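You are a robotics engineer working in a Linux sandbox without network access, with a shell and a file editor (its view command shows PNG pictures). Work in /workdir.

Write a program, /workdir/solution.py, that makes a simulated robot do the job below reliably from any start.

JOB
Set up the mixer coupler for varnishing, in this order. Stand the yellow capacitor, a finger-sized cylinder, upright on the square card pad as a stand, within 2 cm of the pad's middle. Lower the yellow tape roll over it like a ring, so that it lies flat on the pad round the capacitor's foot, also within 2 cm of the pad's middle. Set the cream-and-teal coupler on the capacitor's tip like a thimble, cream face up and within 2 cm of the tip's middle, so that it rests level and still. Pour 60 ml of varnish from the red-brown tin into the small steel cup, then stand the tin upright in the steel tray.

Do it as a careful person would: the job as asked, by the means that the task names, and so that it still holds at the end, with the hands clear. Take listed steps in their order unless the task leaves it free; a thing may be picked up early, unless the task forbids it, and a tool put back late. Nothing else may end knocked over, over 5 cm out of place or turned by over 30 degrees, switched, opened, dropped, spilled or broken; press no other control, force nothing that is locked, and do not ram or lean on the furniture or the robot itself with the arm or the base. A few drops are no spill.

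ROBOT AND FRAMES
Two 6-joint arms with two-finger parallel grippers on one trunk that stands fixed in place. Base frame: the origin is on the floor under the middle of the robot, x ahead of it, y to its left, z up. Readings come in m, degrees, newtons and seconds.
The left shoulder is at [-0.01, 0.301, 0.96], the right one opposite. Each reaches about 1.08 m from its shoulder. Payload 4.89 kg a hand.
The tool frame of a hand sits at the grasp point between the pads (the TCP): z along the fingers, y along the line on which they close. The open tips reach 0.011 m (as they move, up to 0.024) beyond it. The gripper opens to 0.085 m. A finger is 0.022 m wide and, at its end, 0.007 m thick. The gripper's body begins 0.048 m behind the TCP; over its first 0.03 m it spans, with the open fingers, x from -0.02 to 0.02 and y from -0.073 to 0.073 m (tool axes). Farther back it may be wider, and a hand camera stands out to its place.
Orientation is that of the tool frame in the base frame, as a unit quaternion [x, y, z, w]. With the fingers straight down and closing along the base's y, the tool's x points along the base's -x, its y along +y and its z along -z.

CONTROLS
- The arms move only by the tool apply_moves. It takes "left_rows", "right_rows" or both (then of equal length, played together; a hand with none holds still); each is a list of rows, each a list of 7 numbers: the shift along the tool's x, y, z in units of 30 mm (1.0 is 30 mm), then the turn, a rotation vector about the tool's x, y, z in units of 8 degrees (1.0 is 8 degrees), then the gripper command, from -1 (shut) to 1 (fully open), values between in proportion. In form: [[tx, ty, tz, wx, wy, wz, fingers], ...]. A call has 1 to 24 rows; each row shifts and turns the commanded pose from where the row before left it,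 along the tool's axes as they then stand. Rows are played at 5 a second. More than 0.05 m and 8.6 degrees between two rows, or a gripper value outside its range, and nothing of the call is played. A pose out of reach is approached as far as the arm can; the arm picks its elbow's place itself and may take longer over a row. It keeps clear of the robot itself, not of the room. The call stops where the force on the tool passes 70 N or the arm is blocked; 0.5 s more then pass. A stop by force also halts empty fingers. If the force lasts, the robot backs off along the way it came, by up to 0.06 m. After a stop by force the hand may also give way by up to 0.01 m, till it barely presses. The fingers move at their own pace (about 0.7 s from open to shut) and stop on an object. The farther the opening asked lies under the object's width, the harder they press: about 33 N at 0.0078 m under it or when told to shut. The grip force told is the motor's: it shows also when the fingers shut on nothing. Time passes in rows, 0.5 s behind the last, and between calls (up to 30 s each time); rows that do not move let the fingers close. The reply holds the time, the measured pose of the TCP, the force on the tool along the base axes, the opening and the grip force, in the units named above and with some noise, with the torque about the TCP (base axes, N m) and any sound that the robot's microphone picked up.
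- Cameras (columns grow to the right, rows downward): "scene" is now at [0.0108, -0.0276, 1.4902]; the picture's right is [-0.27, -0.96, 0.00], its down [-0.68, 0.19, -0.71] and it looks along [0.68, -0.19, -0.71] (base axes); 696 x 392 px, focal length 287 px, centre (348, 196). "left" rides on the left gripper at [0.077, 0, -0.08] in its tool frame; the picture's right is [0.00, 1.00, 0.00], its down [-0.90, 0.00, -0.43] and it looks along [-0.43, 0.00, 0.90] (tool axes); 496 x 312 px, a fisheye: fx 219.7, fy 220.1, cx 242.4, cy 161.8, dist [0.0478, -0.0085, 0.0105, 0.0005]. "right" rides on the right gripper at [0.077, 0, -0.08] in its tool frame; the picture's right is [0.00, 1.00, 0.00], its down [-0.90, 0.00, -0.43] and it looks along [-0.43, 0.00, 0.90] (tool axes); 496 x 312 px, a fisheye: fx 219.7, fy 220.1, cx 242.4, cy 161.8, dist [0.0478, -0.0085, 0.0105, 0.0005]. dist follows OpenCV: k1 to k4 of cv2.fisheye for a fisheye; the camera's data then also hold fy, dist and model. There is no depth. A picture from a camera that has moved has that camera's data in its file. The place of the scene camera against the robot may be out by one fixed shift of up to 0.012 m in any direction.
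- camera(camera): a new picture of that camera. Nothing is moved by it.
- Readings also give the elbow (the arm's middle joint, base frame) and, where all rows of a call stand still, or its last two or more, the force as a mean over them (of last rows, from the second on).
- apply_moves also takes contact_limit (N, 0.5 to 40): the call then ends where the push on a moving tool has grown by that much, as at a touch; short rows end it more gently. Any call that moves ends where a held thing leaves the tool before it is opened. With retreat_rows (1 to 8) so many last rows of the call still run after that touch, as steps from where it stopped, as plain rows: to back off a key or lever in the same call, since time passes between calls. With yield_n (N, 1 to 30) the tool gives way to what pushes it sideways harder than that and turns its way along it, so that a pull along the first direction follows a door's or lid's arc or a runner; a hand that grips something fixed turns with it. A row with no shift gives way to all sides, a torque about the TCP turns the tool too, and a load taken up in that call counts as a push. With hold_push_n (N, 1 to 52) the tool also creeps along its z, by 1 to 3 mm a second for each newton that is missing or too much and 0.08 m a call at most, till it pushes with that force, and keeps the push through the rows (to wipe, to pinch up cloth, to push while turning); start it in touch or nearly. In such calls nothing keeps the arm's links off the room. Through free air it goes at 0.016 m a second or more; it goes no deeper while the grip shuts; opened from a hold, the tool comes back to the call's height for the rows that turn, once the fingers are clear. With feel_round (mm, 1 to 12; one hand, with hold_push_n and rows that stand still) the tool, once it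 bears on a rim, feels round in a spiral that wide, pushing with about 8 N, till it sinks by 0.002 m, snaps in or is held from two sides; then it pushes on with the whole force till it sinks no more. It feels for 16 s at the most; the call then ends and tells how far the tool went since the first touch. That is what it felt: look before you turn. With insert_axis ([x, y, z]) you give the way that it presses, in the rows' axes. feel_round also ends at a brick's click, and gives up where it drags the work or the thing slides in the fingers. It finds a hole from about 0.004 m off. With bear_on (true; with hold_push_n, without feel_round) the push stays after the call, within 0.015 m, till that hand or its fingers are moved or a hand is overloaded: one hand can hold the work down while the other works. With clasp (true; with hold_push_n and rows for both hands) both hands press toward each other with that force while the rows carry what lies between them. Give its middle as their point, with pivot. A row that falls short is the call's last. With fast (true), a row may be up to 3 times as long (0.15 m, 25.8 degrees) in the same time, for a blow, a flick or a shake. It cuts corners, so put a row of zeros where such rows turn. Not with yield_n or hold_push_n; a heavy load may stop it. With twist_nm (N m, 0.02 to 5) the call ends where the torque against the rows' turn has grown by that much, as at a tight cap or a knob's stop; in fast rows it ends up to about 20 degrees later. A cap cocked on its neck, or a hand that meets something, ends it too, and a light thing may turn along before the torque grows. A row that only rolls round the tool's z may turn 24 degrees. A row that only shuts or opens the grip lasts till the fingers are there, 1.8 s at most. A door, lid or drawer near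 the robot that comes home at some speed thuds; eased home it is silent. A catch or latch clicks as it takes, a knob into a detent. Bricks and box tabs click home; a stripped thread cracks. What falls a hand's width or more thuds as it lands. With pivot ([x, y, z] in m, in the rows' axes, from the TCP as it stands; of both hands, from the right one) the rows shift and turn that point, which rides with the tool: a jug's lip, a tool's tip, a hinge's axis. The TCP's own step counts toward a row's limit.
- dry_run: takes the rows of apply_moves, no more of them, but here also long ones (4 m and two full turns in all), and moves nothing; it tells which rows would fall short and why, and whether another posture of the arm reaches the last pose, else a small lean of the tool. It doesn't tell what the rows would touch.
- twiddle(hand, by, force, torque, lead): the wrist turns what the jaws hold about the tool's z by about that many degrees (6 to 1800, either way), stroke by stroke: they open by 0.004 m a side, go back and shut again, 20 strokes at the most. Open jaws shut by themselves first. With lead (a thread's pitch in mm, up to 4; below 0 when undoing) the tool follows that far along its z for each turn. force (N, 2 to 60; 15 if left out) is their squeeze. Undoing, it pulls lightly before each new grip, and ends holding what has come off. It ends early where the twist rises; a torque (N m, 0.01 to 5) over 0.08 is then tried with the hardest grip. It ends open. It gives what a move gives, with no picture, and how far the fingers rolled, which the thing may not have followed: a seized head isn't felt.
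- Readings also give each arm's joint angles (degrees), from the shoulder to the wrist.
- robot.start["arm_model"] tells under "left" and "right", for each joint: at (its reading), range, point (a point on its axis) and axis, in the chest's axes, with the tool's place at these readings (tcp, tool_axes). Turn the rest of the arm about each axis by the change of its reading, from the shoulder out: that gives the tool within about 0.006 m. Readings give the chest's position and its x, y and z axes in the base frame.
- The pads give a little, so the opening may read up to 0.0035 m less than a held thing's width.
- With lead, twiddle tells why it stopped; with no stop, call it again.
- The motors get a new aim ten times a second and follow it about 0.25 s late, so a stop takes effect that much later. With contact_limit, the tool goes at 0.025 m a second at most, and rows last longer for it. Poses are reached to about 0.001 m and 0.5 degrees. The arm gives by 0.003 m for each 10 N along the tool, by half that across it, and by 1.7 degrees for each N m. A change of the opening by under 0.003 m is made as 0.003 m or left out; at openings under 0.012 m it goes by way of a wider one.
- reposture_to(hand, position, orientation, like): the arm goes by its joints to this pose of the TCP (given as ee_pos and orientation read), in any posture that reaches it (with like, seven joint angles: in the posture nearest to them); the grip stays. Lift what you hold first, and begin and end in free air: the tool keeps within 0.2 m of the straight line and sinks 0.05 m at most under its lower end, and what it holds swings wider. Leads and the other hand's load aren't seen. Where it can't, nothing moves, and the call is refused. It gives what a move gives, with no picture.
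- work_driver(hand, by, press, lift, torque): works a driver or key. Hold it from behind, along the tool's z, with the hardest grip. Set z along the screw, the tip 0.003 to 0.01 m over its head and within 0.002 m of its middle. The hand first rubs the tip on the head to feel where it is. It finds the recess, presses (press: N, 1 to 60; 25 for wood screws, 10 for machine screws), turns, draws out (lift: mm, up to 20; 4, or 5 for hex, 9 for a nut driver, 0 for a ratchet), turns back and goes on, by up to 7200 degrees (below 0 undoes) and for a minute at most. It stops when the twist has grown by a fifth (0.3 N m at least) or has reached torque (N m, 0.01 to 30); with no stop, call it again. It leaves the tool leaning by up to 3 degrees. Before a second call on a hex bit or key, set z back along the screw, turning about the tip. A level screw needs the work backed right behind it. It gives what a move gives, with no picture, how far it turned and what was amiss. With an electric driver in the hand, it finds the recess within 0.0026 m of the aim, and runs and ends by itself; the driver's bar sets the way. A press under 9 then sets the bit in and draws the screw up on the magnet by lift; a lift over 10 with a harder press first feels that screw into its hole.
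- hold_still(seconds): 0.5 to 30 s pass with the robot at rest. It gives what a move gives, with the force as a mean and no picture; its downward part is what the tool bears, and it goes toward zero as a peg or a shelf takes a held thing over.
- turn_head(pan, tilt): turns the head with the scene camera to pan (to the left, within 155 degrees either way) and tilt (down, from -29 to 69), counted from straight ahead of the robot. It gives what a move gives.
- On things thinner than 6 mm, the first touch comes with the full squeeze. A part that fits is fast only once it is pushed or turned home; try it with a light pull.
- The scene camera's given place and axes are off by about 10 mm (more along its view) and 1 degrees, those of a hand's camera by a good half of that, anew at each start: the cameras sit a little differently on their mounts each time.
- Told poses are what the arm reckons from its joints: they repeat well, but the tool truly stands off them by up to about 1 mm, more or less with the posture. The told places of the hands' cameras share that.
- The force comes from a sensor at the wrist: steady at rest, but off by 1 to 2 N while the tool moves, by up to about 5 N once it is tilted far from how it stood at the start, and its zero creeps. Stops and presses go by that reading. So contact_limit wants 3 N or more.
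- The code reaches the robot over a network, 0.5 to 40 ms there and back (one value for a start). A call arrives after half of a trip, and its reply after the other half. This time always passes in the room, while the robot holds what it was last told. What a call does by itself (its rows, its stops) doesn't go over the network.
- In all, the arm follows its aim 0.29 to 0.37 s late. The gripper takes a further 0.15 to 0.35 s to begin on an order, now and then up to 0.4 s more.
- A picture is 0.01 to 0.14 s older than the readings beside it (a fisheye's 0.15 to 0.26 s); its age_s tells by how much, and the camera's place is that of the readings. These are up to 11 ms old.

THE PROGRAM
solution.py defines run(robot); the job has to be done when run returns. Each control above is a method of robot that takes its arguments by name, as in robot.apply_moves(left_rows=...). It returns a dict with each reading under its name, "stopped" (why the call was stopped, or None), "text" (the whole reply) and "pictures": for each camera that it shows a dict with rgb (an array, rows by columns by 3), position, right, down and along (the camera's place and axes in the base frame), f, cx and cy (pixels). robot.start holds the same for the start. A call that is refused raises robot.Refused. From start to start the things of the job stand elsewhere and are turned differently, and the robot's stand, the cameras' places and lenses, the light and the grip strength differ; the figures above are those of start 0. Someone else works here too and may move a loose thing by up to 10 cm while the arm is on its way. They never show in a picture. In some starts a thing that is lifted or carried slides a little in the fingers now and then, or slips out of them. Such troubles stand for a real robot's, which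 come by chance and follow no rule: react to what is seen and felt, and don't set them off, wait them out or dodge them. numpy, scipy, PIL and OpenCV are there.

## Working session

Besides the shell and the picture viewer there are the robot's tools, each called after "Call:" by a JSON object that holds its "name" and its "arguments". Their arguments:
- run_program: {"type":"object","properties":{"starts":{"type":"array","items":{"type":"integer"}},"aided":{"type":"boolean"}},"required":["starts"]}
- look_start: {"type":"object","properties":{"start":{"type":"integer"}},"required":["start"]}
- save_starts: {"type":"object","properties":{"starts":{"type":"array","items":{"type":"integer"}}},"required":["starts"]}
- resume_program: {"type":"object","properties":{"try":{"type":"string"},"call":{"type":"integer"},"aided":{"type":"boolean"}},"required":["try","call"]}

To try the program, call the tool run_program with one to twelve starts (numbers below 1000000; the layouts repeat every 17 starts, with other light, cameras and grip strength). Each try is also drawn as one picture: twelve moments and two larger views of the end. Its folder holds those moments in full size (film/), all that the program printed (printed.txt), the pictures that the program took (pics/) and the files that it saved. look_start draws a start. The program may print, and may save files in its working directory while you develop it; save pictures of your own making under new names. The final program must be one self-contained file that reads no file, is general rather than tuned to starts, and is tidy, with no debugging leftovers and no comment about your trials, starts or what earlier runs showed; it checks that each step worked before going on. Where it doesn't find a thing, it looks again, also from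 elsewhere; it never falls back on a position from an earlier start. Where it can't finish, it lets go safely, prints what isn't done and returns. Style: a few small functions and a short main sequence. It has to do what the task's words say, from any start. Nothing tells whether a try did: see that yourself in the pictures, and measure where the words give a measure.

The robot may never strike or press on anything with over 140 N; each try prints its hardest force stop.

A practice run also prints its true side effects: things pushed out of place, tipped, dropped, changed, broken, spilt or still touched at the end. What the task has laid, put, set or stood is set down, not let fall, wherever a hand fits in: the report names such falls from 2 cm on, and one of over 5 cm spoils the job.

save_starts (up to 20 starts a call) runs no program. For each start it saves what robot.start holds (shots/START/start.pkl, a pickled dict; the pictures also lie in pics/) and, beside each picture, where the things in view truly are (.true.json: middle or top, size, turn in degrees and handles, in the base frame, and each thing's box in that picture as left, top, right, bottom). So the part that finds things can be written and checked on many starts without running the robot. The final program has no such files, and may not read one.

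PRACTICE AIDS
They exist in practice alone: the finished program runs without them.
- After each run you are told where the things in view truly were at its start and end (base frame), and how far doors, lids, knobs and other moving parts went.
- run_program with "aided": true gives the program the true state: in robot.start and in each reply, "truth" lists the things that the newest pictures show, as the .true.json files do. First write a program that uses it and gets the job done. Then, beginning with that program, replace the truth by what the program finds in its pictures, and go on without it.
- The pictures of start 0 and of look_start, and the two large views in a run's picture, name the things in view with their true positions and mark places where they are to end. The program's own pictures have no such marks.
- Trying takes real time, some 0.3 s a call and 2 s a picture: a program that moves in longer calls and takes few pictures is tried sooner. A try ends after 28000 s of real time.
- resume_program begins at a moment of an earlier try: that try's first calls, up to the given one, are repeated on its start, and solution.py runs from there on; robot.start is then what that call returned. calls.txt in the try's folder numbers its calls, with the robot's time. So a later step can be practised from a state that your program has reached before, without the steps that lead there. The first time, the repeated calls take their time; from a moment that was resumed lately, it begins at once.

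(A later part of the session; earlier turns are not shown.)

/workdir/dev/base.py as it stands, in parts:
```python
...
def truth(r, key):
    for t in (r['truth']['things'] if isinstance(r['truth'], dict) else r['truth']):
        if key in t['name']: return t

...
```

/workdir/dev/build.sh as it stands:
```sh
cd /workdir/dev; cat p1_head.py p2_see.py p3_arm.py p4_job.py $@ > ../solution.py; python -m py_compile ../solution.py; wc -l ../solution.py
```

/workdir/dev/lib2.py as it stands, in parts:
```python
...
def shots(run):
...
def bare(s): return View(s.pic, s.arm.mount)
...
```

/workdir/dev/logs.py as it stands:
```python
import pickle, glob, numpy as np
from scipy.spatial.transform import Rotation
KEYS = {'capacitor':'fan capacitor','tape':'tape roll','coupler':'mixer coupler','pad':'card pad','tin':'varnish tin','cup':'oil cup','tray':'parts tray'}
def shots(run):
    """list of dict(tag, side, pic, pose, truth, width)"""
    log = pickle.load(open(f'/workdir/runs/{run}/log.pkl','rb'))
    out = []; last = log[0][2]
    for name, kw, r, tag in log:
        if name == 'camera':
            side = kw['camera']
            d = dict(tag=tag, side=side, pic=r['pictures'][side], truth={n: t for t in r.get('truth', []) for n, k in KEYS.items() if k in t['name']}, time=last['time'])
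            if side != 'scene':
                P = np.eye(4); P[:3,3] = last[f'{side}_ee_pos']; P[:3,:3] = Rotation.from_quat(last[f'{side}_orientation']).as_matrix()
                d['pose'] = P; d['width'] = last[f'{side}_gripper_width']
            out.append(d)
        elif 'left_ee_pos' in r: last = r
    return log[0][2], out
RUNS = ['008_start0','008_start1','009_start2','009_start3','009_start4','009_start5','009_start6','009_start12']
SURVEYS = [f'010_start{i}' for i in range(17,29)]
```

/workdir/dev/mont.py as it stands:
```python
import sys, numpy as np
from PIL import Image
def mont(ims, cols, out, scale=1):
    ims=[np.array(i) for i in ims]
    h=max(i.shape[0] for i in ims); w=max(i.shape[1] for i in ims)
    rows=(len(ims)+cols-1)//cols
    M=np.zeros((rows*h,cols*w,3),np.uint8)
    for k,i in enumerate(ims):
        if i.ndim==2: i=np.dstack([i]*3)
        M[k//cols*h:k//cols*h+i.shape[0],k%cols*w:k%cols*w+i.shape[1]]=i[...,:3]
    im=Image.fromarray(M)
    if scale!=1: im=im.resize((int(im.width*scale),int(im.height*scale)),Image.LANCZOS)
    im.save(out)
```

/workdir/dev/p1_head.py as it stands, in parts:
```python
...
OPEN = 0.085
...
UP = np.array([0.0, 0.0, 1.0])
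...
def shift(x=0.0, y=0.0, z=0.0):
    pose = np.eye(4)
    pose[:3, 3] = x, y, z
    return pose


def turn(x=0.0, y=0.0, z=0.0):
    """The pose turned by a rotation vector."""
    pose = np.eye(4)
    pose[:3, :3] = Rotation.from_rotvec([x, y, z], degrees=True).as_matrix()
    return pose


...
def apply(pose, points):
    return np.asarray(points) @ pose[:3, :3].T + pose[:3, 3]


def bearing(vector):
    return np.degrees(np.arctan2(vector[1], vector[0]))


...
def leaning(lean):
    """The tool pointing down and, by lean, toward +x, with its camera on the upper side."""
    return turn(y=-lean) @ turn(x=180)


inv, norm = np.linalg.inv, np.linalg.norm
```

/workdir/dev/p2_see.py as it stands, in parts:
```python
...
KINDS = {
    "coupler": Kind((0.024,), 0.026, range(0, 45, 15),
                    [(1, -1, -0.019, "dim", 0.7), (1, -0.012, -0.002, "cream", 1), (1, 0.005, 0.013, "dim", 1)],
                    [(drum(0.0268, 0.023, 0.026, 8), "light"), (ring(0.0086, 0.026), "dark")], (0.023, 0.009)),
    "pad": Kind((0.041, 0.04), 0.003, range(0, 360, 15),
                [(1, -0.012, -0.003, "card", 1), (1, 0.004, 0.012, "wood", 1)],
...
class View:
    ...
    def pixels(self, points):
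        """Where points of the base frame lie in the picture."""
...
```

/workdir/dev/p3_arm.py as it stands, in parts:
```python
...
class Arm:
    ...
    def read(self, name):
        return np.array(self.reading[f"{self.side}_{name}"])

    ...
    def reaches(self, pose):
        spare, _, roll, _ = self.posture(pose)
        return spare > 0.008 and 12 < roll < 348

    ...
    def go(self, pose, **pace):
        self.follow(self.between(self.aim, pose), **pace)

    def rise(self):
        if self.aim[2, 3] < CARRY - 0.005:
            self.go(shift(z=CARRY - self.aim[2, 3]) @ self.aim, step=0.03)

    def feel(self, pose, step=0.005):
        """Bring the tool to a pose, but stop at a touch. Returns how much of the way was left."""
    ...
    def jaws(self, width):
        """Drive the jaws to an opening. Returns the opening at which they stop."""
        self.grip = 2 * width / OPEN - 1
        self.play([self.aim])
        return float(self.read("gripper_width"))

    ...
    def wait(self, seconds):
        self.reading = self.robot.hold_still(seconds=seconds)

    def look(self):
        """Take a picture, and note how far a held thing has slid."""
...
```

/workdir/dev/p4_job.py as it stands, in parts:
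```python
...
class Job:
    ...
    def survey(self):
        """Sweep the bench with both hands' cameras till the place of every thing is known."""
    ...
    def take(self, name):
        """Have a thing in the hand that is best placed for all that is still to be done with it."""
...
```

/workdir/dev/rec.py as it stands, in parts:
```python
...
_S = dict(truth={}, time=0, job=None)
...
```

Call:
{"name": "run_program", "arguments": {"starts": [29,30,31,32,33,34,35,36,37,38,39,40], "aided": true}}

```text
start 29: the program ran to its end; ended at 442 s after 288 calls; force stops 0; side effects: none; picture: runs/016_start29/film.png
truly, at the start (base frame, m): 2.25 microfarad fan capacitor middle [0.864, -0.34, 0.786], turned -148.0 degrees; corrugated card pad middle [0.704, -0.274, 0.761], turned 31.0 degrees; insulating tape roll middle [0.948, -0.537, 0.769], turned 105.0 degrees; mixer coupler middle [0.679, -0.113, 0.773], turned 51.0 degrees; varnish tin middle [0.844, -0.072, 0.792], turned -9.0 degrees; steel oil cup middle [0.685, -0.021, 0.783], turned -60.0 degrees; steel parts tray middle [0.83, 0.294, 0.777], turned -45.0 degrees
truly, at the end (base frame, m): 2.25 microfarad fan capacitor middle [0.703, -0.272, 0.789], turned -148.0 degrees; corrugated card pad middle [0.704, -0.274, 0.761], turned 31.0 degrees; insulating tape roll middle [0.701, -0.274, 0.772], turned 122.0 degrees; mixer coupler middle [0.704, -0.272, 0.828], turned 54.0 degrees; varnish tin middle [0.83, 0.296, 0.796], turned -58.0 degrees; steel oil cup middle [0.685, -0.021, 0.783], turned -60.0 degrees; steel parts tray middle [0.83, 0.294, 0.777], turned -45.0 degrees
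truly, parts that move: stator shaft slides from 0 (shut) to 10 (open) mm: 0 at the start, 0 to 0 on the way, 0 at the end; blue motor shaft turns from 0 (shut) to 360 (open) degrees: -0 at the start, -0 to -0 on the way, -0 at the end; sound bar power key slides from 0 (shut) to 2 (open) mm: -0 at the start, -0 to -0 on the way, -0 at the end
100   156 ** STOP stopped in row 7 (right hand): the held thing left the tool; the commanded pose is now the measured one
Trouble: the right arm was stopped: stopped in row 7 (right hand): the held thing left the tool; the commanded pose is now the measured one
Done.

start 30: the program ran to its end; ended at 405 s after 245 calls; force stops 0; side effects: none; picture: runs/016_start30/film.png
truly, at the start (base frame, m): 2.25 microfarad fan capacitor middle [0.628, -0.361, 0.786], turned 55.0 degrees; corrugated card pad middle [0.655, -0.036, 0.761], turned -152.0 degrees; insulating tape roll middle [0.634, -0.491, 0.769], turned -53.0 degrees; mixer coupler middle [0.765, -0.443, 0.773], turned 13.0 degrees; varnish tin middle [0.704, 0.131, 0.792], turned 150.0 degrees; steel oil cup middle [0.816, -0.031, 0.783], turned 161.0 degrees; steel parts tray middle [0.746, 0.494, 0.777], turned -32.0 degrees
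truly, at the end (base frame, m): 2.25 microfarad fan capacitor middle [0.654, -0.037, 0.789], turned 57.0 degrees; corrugated card pad middle [0.655, -0.036, 0.761], turned -152.0 degrees; insulating tape roll middle [0.654, -0.036, 0.772], turned -49.0 degrees; mixer coupler middle [0.654, -0.037, 0.828], turned 12.0 degrees; varnish tin middle [0.745, 0.496, 0.796], turned 148.0 degrees; steel oil cup middle [0.816, -0.031, 0.783], turned 161.0 degrees; steel parts tray middle [0.746, 0.494, 0.777], turned -32.0 degrees
truly, parts that move: stator shaft slides from 0 (shut) to 10 (open) mm: 0 at the start, 0 to 0 on the way, 0 at the end; blue motor shaft turns from 0 (shut) to 360 (open) degrees: -0 at the start, -0 to -0 on the way, -0 at the end; sound bar power key slides from 0 (shut) to 2 (open) mm: -0 at the start, -0 to -0 on the way, -0 at the end
 43    76 ** MOVED capacitor [ 4. 66.  0.] tilt 0
Done.

start 31: the program ran to its end; ended at 379 s after 232 calls; force stops 0; side effects: none; picture: runs/016_start31/film.png
truly, at the start (base frame, m): 2.25 microfarad fan capacitor middle [0.727, -0.261, 0.786], turned -72.0 degrees; corrugated card pad middle [0.741, -0.067, 0.761], turned 3.0 degrees; insulating tape roll middle [0.889, -0.319, 0.769], turned -123.0 degrees; mixer coupler middle [0.67, -0.173, 0.773], turned -128.0 degrees; varnish tin middle [0.682, 0.17, 0.792], turned -167.0 degrees; steel oil cup middle [0.817, 0.197, 0.783], turned -169.0 degrees; steel parts tray middle [0.727, 0.525, 0.777], turned -23.0 degrees
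truly, at the end (base frame, m): 2.25 microfarad fan capacitor middle [0.741, -0.066, 0.789], turned -72.0 degrees; corrugated card pad middle [0.741, -0.067, 0.761], turned 3.0 degrees; insulating tape roll middle [0.742, -0.066, 0.772], turned -123.0 degrees; mixer coupler middle [0.741, -0.065, 0.828], turned -128.0 degrees; varnish tin middle [0.73, 0.526, 0.796], turned -166.0 degrees; steel oil cup middle [0.817, 0.197, 0.783], turned -169.0 degrees; steel parts tray middle [0.727, 0.525, 0.777], turned -23.0 degrees
truly, parts that move: stator shaft slides from 0 (shut) to 10 (open) mm: 0 at the start, 0 to 0 on the way, 0 at the end; blue motor shaft turns from 0 (shut) to 360 (open) degrees: -0 at the start, -0 to -0 on the way, -0 at the end; sound bar power key slides from 0 (shut) to 2 (open) mm: -0 at the start, -0 to -0 on the way, -0 at the end
Done.

start 32: the program ran to its end; ended at 1105 s after 714 calls; force stops 0; side effects: coupler tipped; picture: runs/016_start32/film.png
truly, at the start (base frame, m): 2.25 microfarad fan capacitor middle [0.599, -0.262, 0.786], turned -99.0 degrees; corrugated card pad middle [0.621, -0.082, 0.761], turned -70.0 degrees; insulating tape roll middle [0.572, -0.406, 0.769], turned -159.0 degrees; mixer coupler middle [0.694, -0.233, 0.773], turned -91.0 degrees; varnish tin middle [0.614, 0.411, 0.792], turned -86.0 degrees; steel oil cup middle [0.721, 0.167, 0.783], turned 9.0 degrees; steel parts tray middle [0.798, 0.564, 0.777], turned -7.0 degrees
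truly, at the end (base frame, m): 2.25 microfarad fan capacitor middle [0.622, -0.081, 0.789], turned -99.0 degrees; corrugated card pad middle [0.621, -0.082, 0.761], turned -70.0 degrees; insulating tape roll middle [0.622, -0.079, 0.772], turned -159.0 degrees; mixer coupler middle [0.8, -0.222, 0.773], turned -88.0 degrees; varnish tin middle [0.614, 0.411, 0.792], turned -86.0 degrees; steel oil cup middle [0.721, 0.167, 0.783], turned 9.0 degrees; steel parts tray middle [0.798, 0.564, 0.777], turned -7.0 degrees
truly, parts that move: stator shaft slides from 0 (shut) to 10 (open) mm: 0 at the start, 0 to 0 on the way, 0 at the end; blue motor shaft turns from 0 (shut) to 360 (open) degrees: -0 at the start, -0 to -0 on the way, -0 at the end
100   160 ** STOP stopped in row 7 (right hand): the held thing left the tool; the commanded pose is now the measured one
Trouble: the right arm was stopped: stopped in row 7 (right hand): the held thing left the tool; the commanded pose is now the measured one
Trouble: not found: coupler
Trouble: not found: coupler
Trouble: not found: coupler
Trouble: not found: coupler
Trouble: not found: coupler
Trouble: not found: coupler
Trouble: not found: coupler
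Trouble: not found: coupler
Trouble: not found: coupler
Not done: coupler, varnish, tin

start 33: the program ran to its end; ended at 368 s after 229 calls; force stops 0; side effects: none; picture: runs/016_start33/film.png
truly, at the start (base frame, m): 2.25 microfarad fan capacitor middle [0.874, -0.311, 0.786], turned 2.0 degrees; corrugated card pad middle [0.705, -0.206, 0.761], turned -178.0 degrees; insulating tape roll middle [0.876, -0.525, 0.769], turned -63.0 degrees; mixer coupler middle [0.754, -0.349, 0.773], turned 111.0 degrees; varnish tin middle [0.679, 0.075, 0.792], turned 92.0 degrees; steel oil cup middle [0.846, 0.052, 0.783], turned 57.0 degrees; steel parts tray middle [0.824, 0.343, 0.777], turned -29.0 degrees
truly, at the end (base frame, m): 2.25 microfarad fan capacitor middle [0.704, -0.207, 0.789], turned 5.0 degrees; corrugated card pad middle [0.705, -0.206, 0.761], turned -178.0 degrees; insulating tape roll middle [0.705, -0.206, 0.772], turned -62.0 degrees; mixer coupler middle [0.705, -0.207, 0.828], turned 108.0 degrees; varnish tin middle [0.827, 0.348, 0.796], turned 70.0 degrees; steel oil cup middle [0.846, 0.052, 0.783], turned 57.0 degrees; steel parts tray middle [0.824, 0.343, 0.777], turned -29.0 degrees
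truly, parts that move: stator shaft slides from 0 (shut) to 10 (open) mm: 0 at the start, 0 to 0 on the way, 0 at the end; blue motor shaft turns from 0 (shut) to 360 (open) degrees: -0 at the start, -0 to -0 on the way, -0 at the end; sound bar power key slides from 0 (shut) to 2 (open) mm: -0 at the start, -0 to -0 on the way, -0 at the end
Done.

start 34: the program ran to its end; ended at 1011 s after 665 calls; force stops 0; side effects: capacitor tipped; capacitor on the floor; picture: runs/016_start34/film.png
truly, at the start (base frame, m): 2.25 microfarad fan capacitor middle [0.61, -0.41, 0.786], turned 39.0 degrees; corrugated card pad middle [0.776, -0.351, 0.761], turned 131.0 degrees; insulating tape roll middle [0.746, -0.56, 0.769], turned -71.0 degrees; mixer coupler middle [0.863, -0.516, 0.773], turned 132.0 degrees; varnish tin middle [0.781, -0.103, 0.792], turned -75.0 degrees; steel oil cup middle [0.63, -0.288, 0.783], turned 37.0 degrees; steel parts tray middle [0.746, 0.281, 0.777], turned -67.0 degrees
truly, at the end (base frame, m): corrugated card pad middle [0.776, -0.351, 0.761], turned 131.0 degrees; insulating tape roll middle [0.746, -0.56, 0.769], turned -71.0 degrees; mixer coupler middle [0.863, -0.516, 0.773], turned 132.0 degrees; varnish tin middle [0.781, -0.103, 0.792], turned -75.0 degrees; steel oil cup middle [0.63, -0.288, 0.783], turned 37.0 degrees; steel parts tray middle [0.746, 0.281, 0.777], turned -67.0 degrees
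truly, parts that move: stator shaft slides from 0 (shut) to 10 (open) mm: 0 at the start, 0 to 0 on the way, 0 at the end; blue motor shaft turns from 0 (shut) to 360 (open) degrees: -0 at the start, -0 to -0 on the way, -0 at the end
 51    83 ** STOP stopped in row 6 (right hand): the held thing left the tool; the commanded pose is now the measured one
Trouble: the right arm was stopped: stopped in row 6 (right hand): the held thing left the tool; the commanded pose is now the measured one
Trouble: not found: capacitor
Trouble: not found: capacitor
Trouble: not found: capacitor
Trouble: not found: capacitor
Trouble: not found: capacitor
Trouble: not found: capacitor
Trouble: not found: capacitor
Trouble: not found: capacitor
Trouble: not found: capacitor
Not done: capacitor, tape, coupler, varnish, tin

start 35: the program ran to its end; ended at 409 s after 251 calls; force stops 0; side effects: none; picture: runs/016_start35/film.png
truly, at the start (base frame, m): 2.25 microfarad fan capacitor middle [0.666, -0.109, 0.786], turned 156.0 degrees; corrugated card pad middle [0.781, 0.142, 0.761], turned -168.0 degrees; insulating tape roll middle [0.744, -0.299, 0.769], turned 97.0 degrees; mixer coupler middle [0.745, -0.045, 0.773], turned 6.0 degrees; varnish tin middle [0.731, 0.275, 0.792], turned -3.0 degrees; steel oil cup middle [0.92, 0.176, 0.783], turned 178.0 degrees; steel parts tray middle [0.804, 0.495, 0.777], turned -2.0 degrees
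truly, at the end (base frame, m): 2.25 microfarad fan capacitor middle [0.78, 0.142, 0.789], turned 155.0 degrees; corrugated card pad middle [0.781, 0.142, 0.761], turned -168.0 degrees; insulating tape roll middle [0.779, 0.142, 0.772], turned 97.0 degrees; mixer coupler middle [0.78, 0.142, 0.828], turned 2.0 degrees; varnish tin middle [0.807, 0.499, 0.796], turned 14.0 degrees; steel oil cup middle [0.92, 0.176, 0.783], turned 178.0 degrees; steel parts tray middle [0.804, 0.495, 0.777], turned -2.0 degrees
truly, parts that move: stator shaft slides from 0 (shut) to 10 (open) mm: 0 at the start, 0 to 0 on the way, 0 at the end; sound bar power key slides from 0 (shut) to 2 (open) mm: -0 at the start, -0 to -0 on the way, -0 at the end
 95   162 ** MOVED coupler [-62.  24.   0.] tilt 0
Done.

start 36: the program ran to its end; ended at 380 s after 231 calls; force stops 0; side effects: none; picture: runs/016_start36/film.png
truly, at the start (base frame, m): 2.25 microfarad fan capacitor middle [0.934, -0.253, 0.786], turned 109.0 degrees; corrugated card pad middle [0.728, 0.008, 0.761], turned 37.0 degrees; insulating tape roll middle [0.811, -0.246, 0.769], turned -1.0 degrees; mixer coupler middle [0.713, -0.168, 0.773], turned -82.0 degrees; varnish tin middle [0.98, 0.371, 0.792], turned 86.0 degrees; steel oil cup middle [0.732, 0.146, 0.783], turned 145.0 degrees; steel parts tray middle [0.797, 0.339, 0.777], turned 179.0 degrees
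truly, at the end (base frame, m): 2.25 microfarad fan capacitor middle [0.728, 0.011, 0.789], turned 109.0 degrees; corrugated card pad middle [0.728, 0.008, 0.761], turned 37.0 degrees; insulating tape roll middle [0.729, 0.012, 0.772], turned -1.0 degrees; mixer coupler middle [0.729, 0.012, 0.828], turned -73.0 degrees; varnish tin middle [0.799, 0.342, 0.796], turned 95.0 degrees; steel oil cup middle [0.732, 0.146, 0.783], turned 145.0 degrees; steel parts tray middle [0.797, 0.339, 0.777], turned 179.0 degrees
truly, parts that move: stator shaft slides from 0 (shut) to 10 (open) mm: 0 at the start, 0 to 0 on the way, 0 at the end; blue motor shaft turns from 0 (shut) to 360 (open) degrees: -0 at the start, -0 to -0 on the way, -0 at the end; sound bar power key slides from 0 (shut) to 2 (open) mm: -0 at the start, -0 to -0 on the way, -0 at the end
Done.

start 37: the program ran to its end; ended at 368 s after 241 calls; force stops 0; side effects: none; picture: runs/016_start37/film.png
truly, at the start (base frame, m): 2.25 microfarad fan capacitor middle [0.742, -0.223, 0.786], turned 22.0 degrees; corrugated card pad middle [0.759, 0.047, 0.761], turned 7.0 degrees; insulating tape roll middle [0.761, -0.306, 0.769], turned -8.0 degrees; mixer coupler middle [0.867, 0.064, 0.773], turned 46.0 degrees; varnish tin middle [0.714, 0.303, 0.792], turned 90.0 degrees; steel oil cup middle [0.834, 0.377, 0.783], turned -21.0 degrees; steel parts tray middle [0.863, 0.603, 0.777], turned 137.0 degrees
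truly, at the end (base frame, m): 2.25 microfarad fan capacitor middle [0.76, 0.047, 0.789], turned 20.0 degrees; corrugated card pad middle [0.759, 0.047, 0.761], turned 7.0 degrees; insulating tape roll middle [0.76, 0.048, 0.772], turned -8.0 degrees; mixer coupler middle [0.759, 0.047, 0.828], turned 50.0 degrees; varnish tin middle [0.864, 0.604, 0.796], turned 86.0 degrees; steel oil cup middle [0.834, 0.377, 0.783], turned -21.0 degrees; steel parts tray middle [0.863, 0.603, 0.777], turned 137.0 degrees
truly, parts that move: stator shaft slides from 0 (shut) to 10 (open) mm: 0 at the start, 0 to 0 on the way, 0 at the end; blue motor shaft turns from 0 (shut) to 360 (open) degrees: -0 at the start, -0 to -0 on the way, -0 at the end; sound bar power key slides from 0 (shut) to 2 (open) mm: -0 at the start, -0 to -0 on the way, -0 at the end
Done.

start 38: the program ran to its end; ended at 368 s after 229 calls; force stops 0; side effects: none; picture: runs/016_start38/film.png
truly, at the start (base frame, m): 2.25 microfarad fan capacitor middle [0.859, -0.259, 0.786], turned 9.0 degrees; corrugated card pad middle [0.637, -0.016, 0.761], turned 5.0 degrees; insulating tape roll middle [0.736, -0.074, 0.769], turned -127.0 degrees; mixer coupler middle [0.683, -0.309, 0.773], turned 149.0 degrees; varnish tin middle [0.86, 0.311, 0.792], turned -170.0 degrees; steel oil cup middle [0.799, 0.177, 0.783], turned -43.0 degrees; steel parts tray middle [0.676, 0.627, 0.777], turned -88.0 degrees
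truly, at the end (base frame, m): 2.25 microfarad fan capacitor middle [0.636, -0.015, 0.789], turned 9.0 degrees; corrugated card pad middle [0.637, -0.016, 0.761], turned 6.0 degrees; insulating tape roll middle [0.636, -0.014, 0.772], turned -128.0 degrees; mixer coupler middle [0.637, -0.014, 0.828], turned 147.0 degrees; varnish tin middle [0.676, 0.628, 0.796], turned -166.0 degrees; steel oil cup middle [0.799, 0.177, 0.783], turned -43.0 degrees; steel parts tray middle [0.676, 0.627, 0.777], turned -88.0 degrees
truly, parts that move: stator shaft slides from 0 (shut) to 10 (open) mm: 0 at the start, 0 to 0 on the way, 0 at the end; blue motor shaft turns from 0 (shut) to 360 (open) degrees: -0 at the start, -0 to -0 on the way, -0 at the end; sound bar power key slides from 0 (shut) to 2 (open) mm: -0 at the start, -0 to -0 on the way, -0 at the end
Done.

start 39: the program ran to its end; ended at 339 s after 225 calls; force stops 0; side effects: none; picture: runs/016_start39/film.png
truly, at the start (base frame, m): 2.25 microfarad fan capacitor middle [0.746, -0.519, 0.786], turned -68.0 degrees; corrugated card pad middle [0.683, -0.109, 0.761], turned -62.0 degrees; insulating tape roll middle [0.724, -0.457, 0.769], turned 0.0 degrees; mixer coupler middle [0.662, -0.267, 0.773], turned -96.0 degrees; varnish tin middle [0.758, 0.074, 0.792], turned 29.0 degrees; steel oil cup middle [0.641, 0.134, 0.783], turned -157.0 degrees; steel parts tray middle [0.687, 0.37, 0.777], turned 159.0 degrees
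truly, at the end (base frame, m): 2.25 microfarad fan capacitor middle [0.685, -0.107, 0.789], turned -68.0 degrees; corrugated card pad middle [0.683, -0.109, 0.761], turned -62.0 degrees; insulating tape roll middle [0.684, -0.107, 0.772], turned -3.0 degrees; mixer coupler middle [0.685, -0.107, 0.828], turned -99.0 degrees; varnish tin middle [0.687, 0.371, 0.796], turned 34.0 degrees; steel oil cup middle [0.641, 0.134, 0.783], turned -157.0 degrees; steel parts tray middle [0.687, 0.37, 0.777], turned 159.0 degrees
truly, parts that move: stator shaft slides from 0 (shut) to 10 (open) mm: 0 at the start, 0 to 0 on the way, 0 at the end; blue motor shaft turns from 0 (shut) to 360 (open) degrees: -0 at the start, -0 to -0 on the way, -0 at the end
 74   118 ** MOVED tape [ 38. -88.   0.] tilt 0
Done.

start 40: the program ran to its end; ended at 370 s after 231 calls; force stops 0; side effects: none; picture: runs/016_start40/film.png
truly, at the start (base frame, m): 2.25 microfarad fan capacitor middle [0.695, -0.307, 0.786], turned -131.0 degrees; corrugated card pad middle [0.665, 0.02, 0.761], turned -86.0 degrees; insulating tape roll middle [0.651, -0.215, 0.769], turned 7.0 degrees; mixer coupler middle [0.716, -0.142, 0.773], turned -171.0 degrees; varnish tin middle [0.59, 0.228, 0.792], turned 171.0 degrees; steel oil cup middle [0.689, 0.237, 0.783], turned 86.0 degrees; steel parts tray middle [0.738, 0.472, 0.777], turned 155.0 degrees; spare black lead middle [0.885, 0.207, 0.762]; charging cable plug middle [0.919, 0.112, 0.814], turned -107.0 degrees; screw packet middle [0.925, 0.25, 0.768], turned -65.0 degrees; charging cable middle [0.906, 0.056, 0.789]
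truly, at the end (base frame, m): 2.25 microfarad fan capacitor middle [0.665, 0.02, 0.789], turned -131.0 degrees; corrugated card pad middle [0.665, 0.02, 0.761], turned -86.0 degrees; insulating tape roll middle [0.665, 0.021, 0.772], turned 8.0 degrees; mixer coupler middle [0.666, 0.021, 0.828], turned -169.0 degrees; varnish tin middle [0.744, 0.477, 0.796], turned 170.0 degrees; steel oil cup middle [0.689, 0.237, 0.783], turned 86.0 degrees; steel parts tray middle [0.738, 0.472, 0.777], turned 155.0 degrees
truly, parts that move: stator shaft slides from 0 (shut) to 10 (open) mm: 0 at the start, 0 to 0 on the way, 0 at the end; blue motor shaft turns from 0 (shut) to 360 (open) degrees: -0 at the start, -0 to -0 on the way, -0 at the end; sound bar power key slides from 0 (shut) to 2 (open) mm: -0 at the start, -0 to -0 on the way, -0 at the end
Done.
```

```bash
cd /workdir/dev; cat > t_slip.py <<'E'
import pickle, glob, sys, numpy as np
for run,key in [a.split(':') for a in sys.argv[1:]]:
    log=pickle.load(open(f'/workdir/runs/{run}/log.pkl','rb'))
    for i,e in enumerate(log):
        if 'left the tool' in str(e[2].get('stopped')):
            print(run); last=None
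            for j in range(i-3,min(i+30,len(log))):
                r=log[j][2]; t=[t for t in r.get('truth',[]) if key in t['name']]; t=t and (t[0]['centre'],t[0]['tilt'],t[0]['yaw'])
                snd=[l for l in r.get('text','').split('\n') if 'sound' in l or 'hear' in l or 'thud' in l]
                if j<i+3 or t and t!=last: print('  ',j,log[j][0],len(log[j][1].get('right_rows',[])),r.get('time'),r.get('right_ee_pos'),r.get('right_gripper_width'),r.get('right_grip_force'),t,snd)
                last=t or last
E
python t_slip.py 016_start29:tape 016_start32:coupler 016_start34:capacitor; python - <<'E'
import sys; sys.path.insert(0,'/workdir/dev')
from lib2 import *
S=shots('016_start32'); ims=[]
for i,s in S.items():
    if i>100 and len(ims)<8 and 'coupler' in s.truth:
        v=bare(s); c=v.pixels(np.array(s.truth['coupler']['centre']))
        if 60<c[0]<436 and 40<c[1]<260:
            x,y=np.int32(c); ims.append(cv2.resize(s.pic['rgb'][y-40:y+40,x-40:x+40],None,fx=4,fy=4,interpolation=cv2.INTER_CUBIC))
mont(ims,4,'/tmp/m.png')
E
```

```text
016_start29
   97 apply_moves 8 151.3 [0.9441, -0.5435, 0.7862] 0.0851 0.1 ([0.948, -0.537, 0.769], 0, 105.0) []
   98 camera 0 None None None None ([0.948, -0.537, 0.769], 0, 105.0) []
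   99 apply_moves 1 153.5 [0.944, -0.5435, 0.7864] 0.0528 36.9 ([0.949, -0.538, 0.769], 0, 105.0) []
   100 apply_moves 7 155.6 [0.9439, -0.5426, 0.9108] 0.0384 1.9 ([0.941, -0.544, 0.77], 2, 129.0) ['heard: thud']
   101 hold_still 0 157.1 [0.9439, -0.5426, 0.9108] 0.0 29.4 ([0.941, -0.545, 0.769], 0, 128.0) []
   102 hold_still 0 158.6 [0.9439, -0.5426, 0.9108] 0.0 29.8 ([0.941, -0.545, 0.769], 0, 128.0) []
016_start32
   97 apply_moves 7 156.2 [0.6922, -0.2375, 0.7914] 0.0852 0.1 ([0.694, -0.233, 0.773], 0, -91.0) []
   98 camera 0 None None None None ([0.694, -0.233, 0.773], 0, -91.0) []
   99 apply_moves 1 158.4 [0.6921, -0.2375, 0.7916] 0.048 37.9 ([0.695, -0.234, 0.773], 0, -91.0) []
   100 apply_moves 7 160.2 [0.6924, -0.2374, 0.9067] 0.0307 1.8 ([0.8, -0.222, 0.774], 179, -87.0) []
   101 hold_still 0 161.7 [0.6924, -0.2373, 0.9068] 0.0 30.5 ([0.8, -0.222, 0.773], 180, -88.0) []
   102 hold_still 0 163.2 [0.6924, -0.2373, 0.9068] 0.0 30.8 ([0.8, -0.222, 0.773], 180, -88.0) []
016_start34
   48 camera 0 None None None None ([0.61, -0.41, 0.786], 0, 39.0) []
   49 apply_moves 1 79.6 [0.6087, -0.4144, 0.8035] 0.0268 27.9 ([0.61, -0.41, 0.786], 0, 39.0) []
   50 apply_moves 6 81.4 [0.6086, -0.4148, 0.9104] 0.0268 28.3 ([0.61, -0.41, 0.892], 0, 41.0) []
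   51 apply_moves 8 83.0 [0.708, -0.4326, 0.9074] 0.0 22.5 ([0.382, -0.427, 0.149], 83, 81.0) ['heard: thud']
   52 hold_still 0 84.5 [0.708, -0.4327, 0.9074] 0.0 23.0 ([1.112, -0.432, 0.014], 90, 90.0) ['heard: thud, thud, thud, thud']
   53 hold_still 0 86.0 [0.708, -0.4327, 0.9074] 0.0 22.1 ([1.112, -0.432, 0.014], 90, 90.0) []
```

View /tmp/m.png

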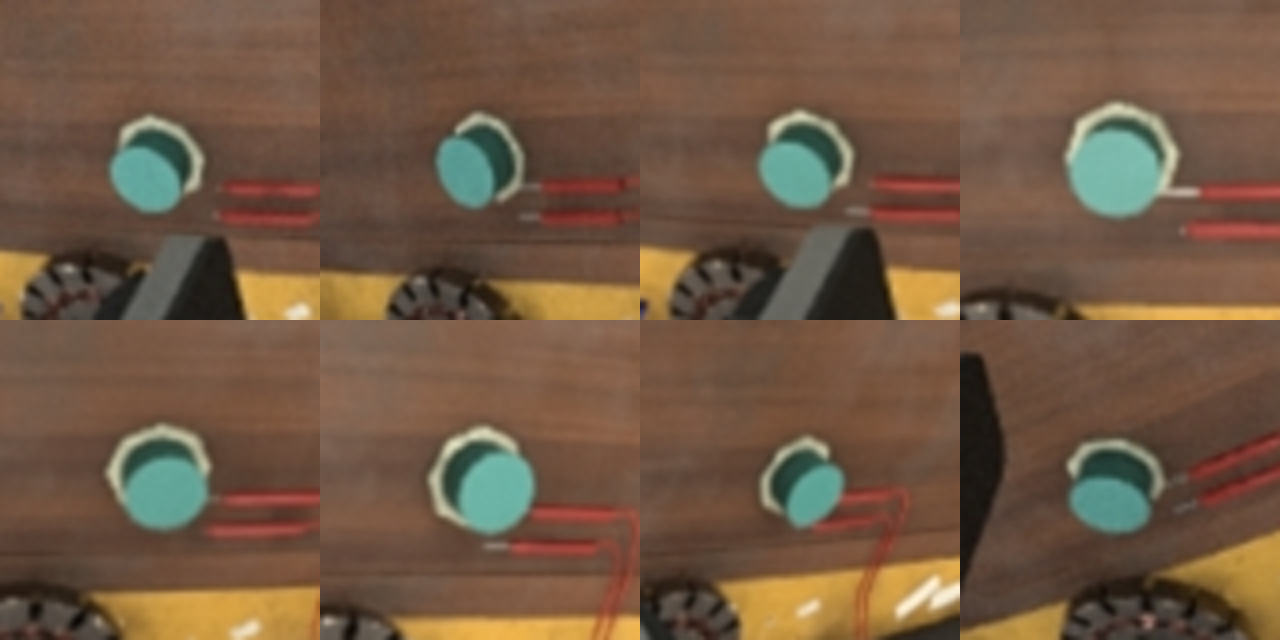

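```bash
cd /workdir/dev; cat > t_slide.py <<'E'
from lib2 import *
for run in sys.argv[1:]:
    log = pickle.load(open(f'/workdir/runs/{run}/log.pkl','rb')); o=[]; ref=None
    for i,(name,kw,r,tag) in enumerate(log):
        if 'dev' not in r or 'left_ee_pos' not in r: continue
        held=[(s,a[1]) for s,a in r['dev']['arms'].items() if a[1] and r[s+'_grip_force']>10]
        if not held: ref=None; continue
        s,n=held[0]; t=[t for t in r.get('truth',[]) if KEYS[n] in t['name']]
        if not t or r[s+'_gripper_width']<.02: continue
        P=shift(*r[s+'_ee_pos']); P[:3,:3]=Rotation.from_quat(r[s+'_orientation']).as_matrix()
        c=apply(inv(P),t[0]['centre'])
        if ref is None: ref=c; t0=r['time']; o.append(f'/{n[:3]} {r[s+"_grip_force"]:.0f}N'); c0=apply(r['dev']['arms'][s][2],KINDS[n].height/2*UP); ref = c0 if norm(c-c0)>.004 else c
        if norm(c-ref)>.002: o.append(f"{r['time']-t0:.0f}s:{norm(c-ref)*1000:.0f}mm,{t[0]['tilt']}d"); ref=c
    print(run,' '.join(o))
E
python t_slide.py $(cd ../runs; ls -d 011* 012* 014* 016*)
```

```text
011_start0 /cap 33N /tap 33N /cou 33N /tin 33N 85s:2mm,3d
011_start1 /cap 23N /tap 22N /cou 21N /tin 22N /tin 23N /tin 23N /tin 23N /tin 23N /tin 23N /tin 23N /tin 23N /tin 23N /tin 23N
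012_start1 /cap 24N /tap 22N /cou 22N /tin 23N
012_start2 /cap 34N /tap 35N /cou 35N /tin 35N
012_start3 /cap 42N /tap 42N /cou 41N 0s:4mm,9d /tin 41N 0s:5mm,4d 10s:4mm,7d 37s:2mm,31d 120s:3mm,12d /tin 42N
012_start4 /cap 38N /tap 39N /cou 37N /tin 37N 83s:4mm,6d /tin 38N /tin 37N 15s:3mm,2d /tin 37N
012_start5 /cap 31N 0s:5mm,0d /tap 30N /cou 31N 8s:3mm,3d /tin 31N
012_start6 /cap 37N /tap 37N /cou 36N /tin 37N
014_start10 /cap 34N /tap 33N /cou 34N /tin 34N
014_start11 /cap 21N /tap 21N /cou 21N /tin 21N
014_start12 /cap 27N /tap 25N 0s:8mm,2d /cou 26N /tin 27N 71s:3mm,1d
014_start13 /cap 34N /tap 33N /cou 34N /tin 34N 63s:3mm,49d
014_start14 /cap 20N /tap 20N /cou 19N /tin 20N
014_start15 /cap 21N /tap 21N /cou 21N /tin 20N
014_start16 /cap 32N /tap 32N /cou 31N /tin 32N
014_start3 /cap 42N /tap 42N /cou 41N /tin 42N 75s:3mm,4d
014_start4 /cap 38N /tap 38N /cou 37N /tin 37N 9s:2mm,4d
014_start7 /cap 22N /tap 22N /cou 22N /tin 22N
014_start8 /cap 44N /tap 43N /cou 44N /tin 44N
014_start9 /cap 34N /tap 34N /cou 35N /tin 34N
016_start29 /cap 36N /tap 34N 15s:4mm,4d /cou 37N /tin 37N 0s:6mm,0d 64s:3mm,29d 66s:3mm,19d
016_start30 /cap 28N /tap 27N /cou 28N /tin 28N 13s:4mm,5d 100s:3mm,4d
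016_start31 /cap 28N /tap 29N /cou 28N /tin 29N 2s:3mm,2d
016_start32 /cap 38N /tap 37N
016_start33 /cap 29N 3s:5mm,0d /tap 28N /cou 28N /tin 28N
016_start34 /cap 28N
016_start35 /cap 28N /tap 28N /cou 28N /tin 28N
016_start36 /cap 33N /tap 33N /cou 32N /tin 33N
016_start37 /cap 31N /tap 31N /cou 31N /tin 31N 11s:2mm,4d 84s:2mm,5d
016_start38 /cap 36N /tap 35N /cou 35N /tin 36N 4s:2mm,3d 95s:2mm,4d
016_start39 /cap 43N /tap 44N /cou 44N /tin 43N
016_start40 /cap 31N /tap 32N /cou 32N /tin 32N
```

```bash
cd /workdir/dev; cat > slipx.py <<'E'


def _job_run(robot):
    start = _pickle.load(open('/workdir/runs/016_start34/log.pkl', 'rb'))[0][2]
    robot.start = {**start, **robot.hold_still(seconds=0.5)}
    job = Job(robot); _S['job'] = job; arm = job.arms[1]
    def show(k):
        t = [t for t in arm.reading['truth'] if 'capacitor' in t['name']]
        print('D', k, arm.reading['time'], arm.read('ee_pos'), arm.read('gripper_width'), arm.read('grip_force'), t and (t[0]['centre'], t[0]['tilt']))
    arm.jaws(0); show('shut'); arm.jaws(arm.read('gripper_width') - 0.004); show('eased')
    try:
        arm.go(shift(z=0.03) @ arm.aim, step=0.02); show('up')
        for k in range(4): arm.go(shift(0.04, 0.015) @ arm.aim, step=0.02); show('on')
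    except Trouble as t: print('T', t)
    show('end'); arm.wait(2); show('rest')
E
sh build.sh rec.py slipx.py
```

```text
1012 ../solution.py
```

Call:
{"name": "resume_program", "arguments": {"try": "016_start34", "call": 48, "aided": true}}

```text
start 34: the program ran to its end; ended at 92 s after 9 calls; force stops 0; side effects: capacitor is still touched; picture: runs/017_start34/film.png
truly, at the start (base frame, m): 2.25 microfarad fan capacitor middle [0.61, -0.41, 0.786], turned 39.0 degrees; corrugated card pad middle [0.776, -0.351, 0.761], turned 131.0 degrees; insulating tape roll middle [0.746, -0.56, 0.769], turned -71.0 degrees; mixer coupler middle [0.863, -0.516, 0.773], turned 132.0 degrees; varnish tin middle [0.781, -0.103, 0.792], turned -75.0 degrees; steel oil cup middle [0.63, -0.288, 0.783], turned 37.0 degrees; steel parts tray middle [0.746, 0.281, 0.777], turned -67.0 degrees
truly, at the end (base frame, m): 2.25 microfarad fan capacitor middle [0.769, -0.35, 0.813], turned 42.0 degrees; corrugated card pad middle [0.776, -0.351, 0.761], turned 131.0 degrees; insulating tape roll middle [0.746, -0.56, 0.769], turned -71.0 degrees; mixer coupler middle [0.863, -0.516, 0.773], turned 132.0 degrees; varnish tin middle [0.781, -0.103, 0.792], turned -75.0 degrees; steel oil cup middle [0.63, -0.288, 0.783], turned 37.0 degrees; steel parts tray middle [0.746, 0.281, 0.777], turned -67.0 degrees; test probe middle [0.868, -0.216, 0.763], turned 0.0 degrees; test probe middle [0.888, -0.223, 0.763], turned 0.0 degrees; stator shaft middle [0.984, -0.34, 0.806], slid to 0.0 (shut 0.0, open 0.01); half-stripped stator middle [0.984, -0.34, 0.772], turned -82.0 degrees; marker cap middle [0.991, -0.448, 0.766], turned -135.0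 degrees; wire clipping middle [0.933, -0.549, 0.761], turned 20.0 degrees; test lead middle [0.988, -0.16, 0.788]; test lead middle [0.998, -0.169, 0.79]; repair ticket middle [1.068, -0.276, 0.761], its own corners [[1.045, -0.243, 0.76], [1.053, -0.314, 0.76], [1.091, -0.31, 0.76], [1.083, -0.239, 0.76]], 100% lying open
truly, parts that move: stator shaft slides from 0 (shut) to 10 (open) mm: 0 at the start, 0 to 0 on the way, 0 at the end
D shut 80.9 [ 0.6087 -0.4146  0.8033] 0.0268 27.6 ([0.61, -0.41, 0.786], 0)
D eased 82.3 [ 0.6086 -0.4146  0.8033] 0.0268 17.4 ([0.61, -0.41, 0.786], 0)
  4    84 ** MOVED capacitor [ 1.  0. 29.] tilt 0
D up 83.5 [ 0.6087 -0.4147  0.8328] 0.0268 17.4 ([0.611, -0.41, 0.815], 0)
  5    85 ** MOVED capacitor [40. 15.  1.] tilt 0
D on 84.9 [ 0.6485 -0.3988  0.8332] 0.0268 17.0 ([0.651, -0.395, 0.816], 0)
  6    86 ** MOVED capacitor [39. 15. -2.] tilt 0
D on 86.3 [ 0.6882 -0.3845  0.8329] 0.0268 17.6 ([0.69, -0.38, 0.814], 0)
  7    88 ** MOVED capacitor [40. 15.  0.] tilt 0
D on 87.7 [ 0.7279 -0.3694  0.8338] 0.0264 16.9 ([0.73, -0.365, 0.814], 0)
  8    89 ** MOVED capacitor [39. 15. -1.] tilt 0
D on 89.2 [ 0.7674 -0.3542  0.8331] 0.0264 17.3 ([0.769, -0.35, 0.813], 0)
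D end 89.2 [ 0.7674 -0.3542  0.8331] 0.0264 17.3 ([0.769, -0.35, 0.813], 0)
D rest 91.7 [ 0.7674 -0.3544  0.8332] 0.0264 17.2 ([0.769, -0.35, 0.813], 0)
```

```bash
cd /workdir/dev; cat > tipx.py <<'E'


def _job_run(robot):
    job = Job(robot); job.survey()
    for name in ('capacitor', 'coupler', 'tape'):
        arm = job.take(name)
        place = arm.source
        tipped = shift(*place[:3, 3]) @ turn(z=bearing(place[:3, 0])) @ shift(z=KINDS[name].half[0] + 0.002) @ turn(y=55) @ shift(z=-KINDS[name].height/2)
        tipped[2, 3] += 0.012
        arm.go(shift(z=0.05) @ tipped @ inv(arm.seat)); arm.feel(shift(z=-0.02) @ tipped @ inv(arm.seat))
        arm.jaws(OPEN); arm.held = None; arm.rise(); arm.wait(1)
        t = _S['truth'][name]; print('D', name, t)
        for roll, lean, away in ((180, 0, .12), (90, 30, .07), (270, 30, .07), (0, 35, .07), (180, 0, .05)):
            top = np.array(t['centre'])
            pose = shift(*top) @ turn(z=bearing(top - arm.base) + roll) @ leaning(lean) @ shift(-.02, 0, -away)
            if arm.reaches(pose): arm.go(pose); arm.look()
        arm.rise()
E
sh build.sh rec.py tipx.py
```

```text
1014 ../solution.py
```

Call:
{"name": "run_program", "arguments": {"starts": [14], "aided": true}}

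```text
start 14: the program ran to its end; ended at 235 s after 115 calls; force stops 0; side effects: capacitor tipped; picture: runs/018_start14/film.png
truly, at the start (base frame, m): 2.25 microfarad fan capacitor middle [0.727, -0.261, 0.786], turned -72.0 degrees; corrugated card pad middle [0.741, -0.067, 0.761], turned 3.0 degrees; insulating tape roll middle [0.889, -0.319, 0.769], turned -123.0 degrees; mixer coupler middle [0.67, -0.173, 0.773], turned -128.0 degrees; varnish tin middle [0.682, 0.17, 0.792], turned -167.0 degrees; steel oil cup middle [0.817, 0.197, 0.783], turned -169.0 degrees; steel parts tray middle [0.727, 0.525, 0.777], turned -23.0 degrees; test probe middle [0.918, -0.166, 0.763], turned 0.0 degrees; test probe middle [0.938, -0.173, 0.763], turned 0.0 degrees; stator shaft middle [1.034, -0.29, 0.806], slid to 0.0 (shut 0.0, open 0.01)
truly, at the end (base frame, m): 2.25 microfarad fan capacitor middle [0.726, -0.263, 0.774], turned -10.0 degrees; corrugated card pad middle [0.741, -0.067, 0.761], turned 3.0 degrees; insulating tape roll middle [0.88, -0.309, 0.769], turned -123.0 degrees; mixer coupler middle [0.683, -0.179, 0.773], turned -133.0 degrees; varnish tin middle [0.682, 0.17, 0.792], turned -167.0 degrees; steel oil cup middle [0.817, 0.197, 0.783], turned -169.0 degrees; steel parts tray middle [0.727, 0.525, 0.777], turned -23.0 degrees; stator shaft middle [1.034, -0.29, 0.806], slid to 0.0 (shut 0.0, open 0.01); half-stripped stator middle [1.034, -0.29, 0.772], turned -82.0 degrees; test probe middle [0.938, -0.173, 0.763], turned 0.0 degrees; test probe middle [0.918, -0.166, 0.763], turned 0.0 degrees; marker cap middle [1.041, -0.398, 0.766], turned -135.0 degrees; 128 mm rewound stator middle [1.094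, -0.485, 0.891], turned -90.0 degrees; rotor shell middle [1.094, -0.485, 0.88], turned -90.0 degrees; blue pipe stand middle [1.088, -0.485, 0.807], turned -90.0 degrees; test lead middle [1.048, -0.119, 0.79]
truly, parts that move: stator shaft slides from 0 (shut) to 10 (open) mm: 0 at the start, 0 to 0 on the way, 0 at the end
Traceback (most recent call last):
  File "solution.py", line 992, in run
    _job_run(rec)
    ~~~~~~~~^^^^^
  File "solution.py", line 1008, in _job_run
    arm.jaws(OPEN); arm.held = None; arm.rise(); arm.wait(1)
                                     ~~~~~~~~^^
  File "solution.py", line 485, in rise
    self.go(shift(z=CARRY - self.aim[2, 3]) @ self.aim, step=0.03)
    ~~~~~~~^^^^^^^^^^^^^^^^^^^^^^^^^^^^^^^^^^^^^^^^^^^^^^^^^^^^^^^
  File "solution.py", line 481, in go
    self.follow(self.between(self.aim, pose), **pace)
    ~~~~~~~~~~~^^^^^^^^^^^^^^^^^^^^^^^^^^^^^^^^^^^^^^
  File "solution.py", line 478, in follow
    raise Trouble(f"the {self.side} arm was stopped: {why}")
<run_path>.Trouble: the right arm was stopped: it fell short
D capacitor {'name': '2.25 microfarad fan capacitor', 'centre': [0.726, -0.263, 0.774], 'size': [0.027, 0.027, 0.052], 'yaw': -10.0, 'tilt': 90, 'foot_top_z': [0.755, 0.792]}
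D coupler {'name': 'mixer coupler', 'centre': [0.683, -0.179, 0.773], 'size': [0.052, 0.052, 0.026], 'yaw': -133.0, 'tilt': 0, 'foot_top_z': [0.76, 0.786]}
```

```bash
cd /workdir/dev; cat > t_v.py <<'E'
from lib2 import *
S=shots('018_start14'); ims=[]
for i,s in S.items():
    if s.tag=='':
        n='capacitor' if len(ims)<4 else 'coupler'
        v=bare(s); c=v.pixels(np.array(s.truth[n]['centre'])); x,y=np.int32(c)
        im=cv2.copyMakeBorder(s.pic['rgb'],60,60,60,60,cv2.BORDER_CONSTANT)
        ims.append(cv2.resize(im[y:y+120,x:x+120],None,fx=3,fy=3,interpolation=cv2.INTER_CUBIC))
s=[s for s in S.values() if s.tag.startswith('calibrate')]
for k in (4,8,3,2):
    v=bare(s[k]); x,y=np.int32(v.pixels(np.array(s[k].truth['capacitor']['centre'])))
    im=cv2.copyMakeBorder(s[k].pic['rgb'],60,60,60,60,cv2.BORDER_CONSTANT)
    ims.append(cv2.resize(im[y:y+120,x:x+120],None,fx=3,fy=3,interpolation=cv2.INTER_CUBIC))
mont(ims,4,'/tmp/m.png')
log=pickle.load(open('/workdir/runs/018_start14/log.pkl','rb'))
print(log[-1][2]['text'][:1200])
E
python t_v.py
```

```text
time: 234.6
left_ee_pos: [0.4802, 0.5499, 1.0995]
left_orientation: [0.001, 1.0, 0.0, 0.0]
left_contact_force: [0.4, -0.6, -0.3]
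left_wrist_torque: [0.07, 0.02, -0.02]
left_gripper_width: 0.0851
left_grip_force: 0.1
left_joint angles: [-34.9, -9.7, 0.0, 105.2, 95.5, 90.0, -35.0]
left_elbow: [0.005, 0.3729, 1.379]
right_ee_pos: [0.8782, -0.3232, 0.9092]
right_orientation: [0.876, -0.408, -0.232, -0.111]
right_contact_force: [-1.4, 0.3, -0.8]
right_wrist_torque: [0.0, -0.17, -0.08]
right_gripper_width: 0.0847
right_grip_force: 0.1
right_joint angles: [-8.3, 74.7, 0.0, 2.7, 54.3, 70.5, -142.3]
right_elbow: [0.4669, -0.473, 1.0721]
right hand out of reach, approached as far as the arm can: row 23 (row 23: joint 3 at its end (1 is at the shoulder); short by 0.014 m and 0.0 degrees)
right joints allow a turn about the tool's z of: [310.0, -30.0]
chest position: [0.0001, -0.0, 0.9602]
chest axes: [[1.0, 0.0, -0.0001], [0.0, 1.0, 0.0001], [0.0001, -0.0001, 1.0]]
head pan, tilt: [14.5, 52.7]
```

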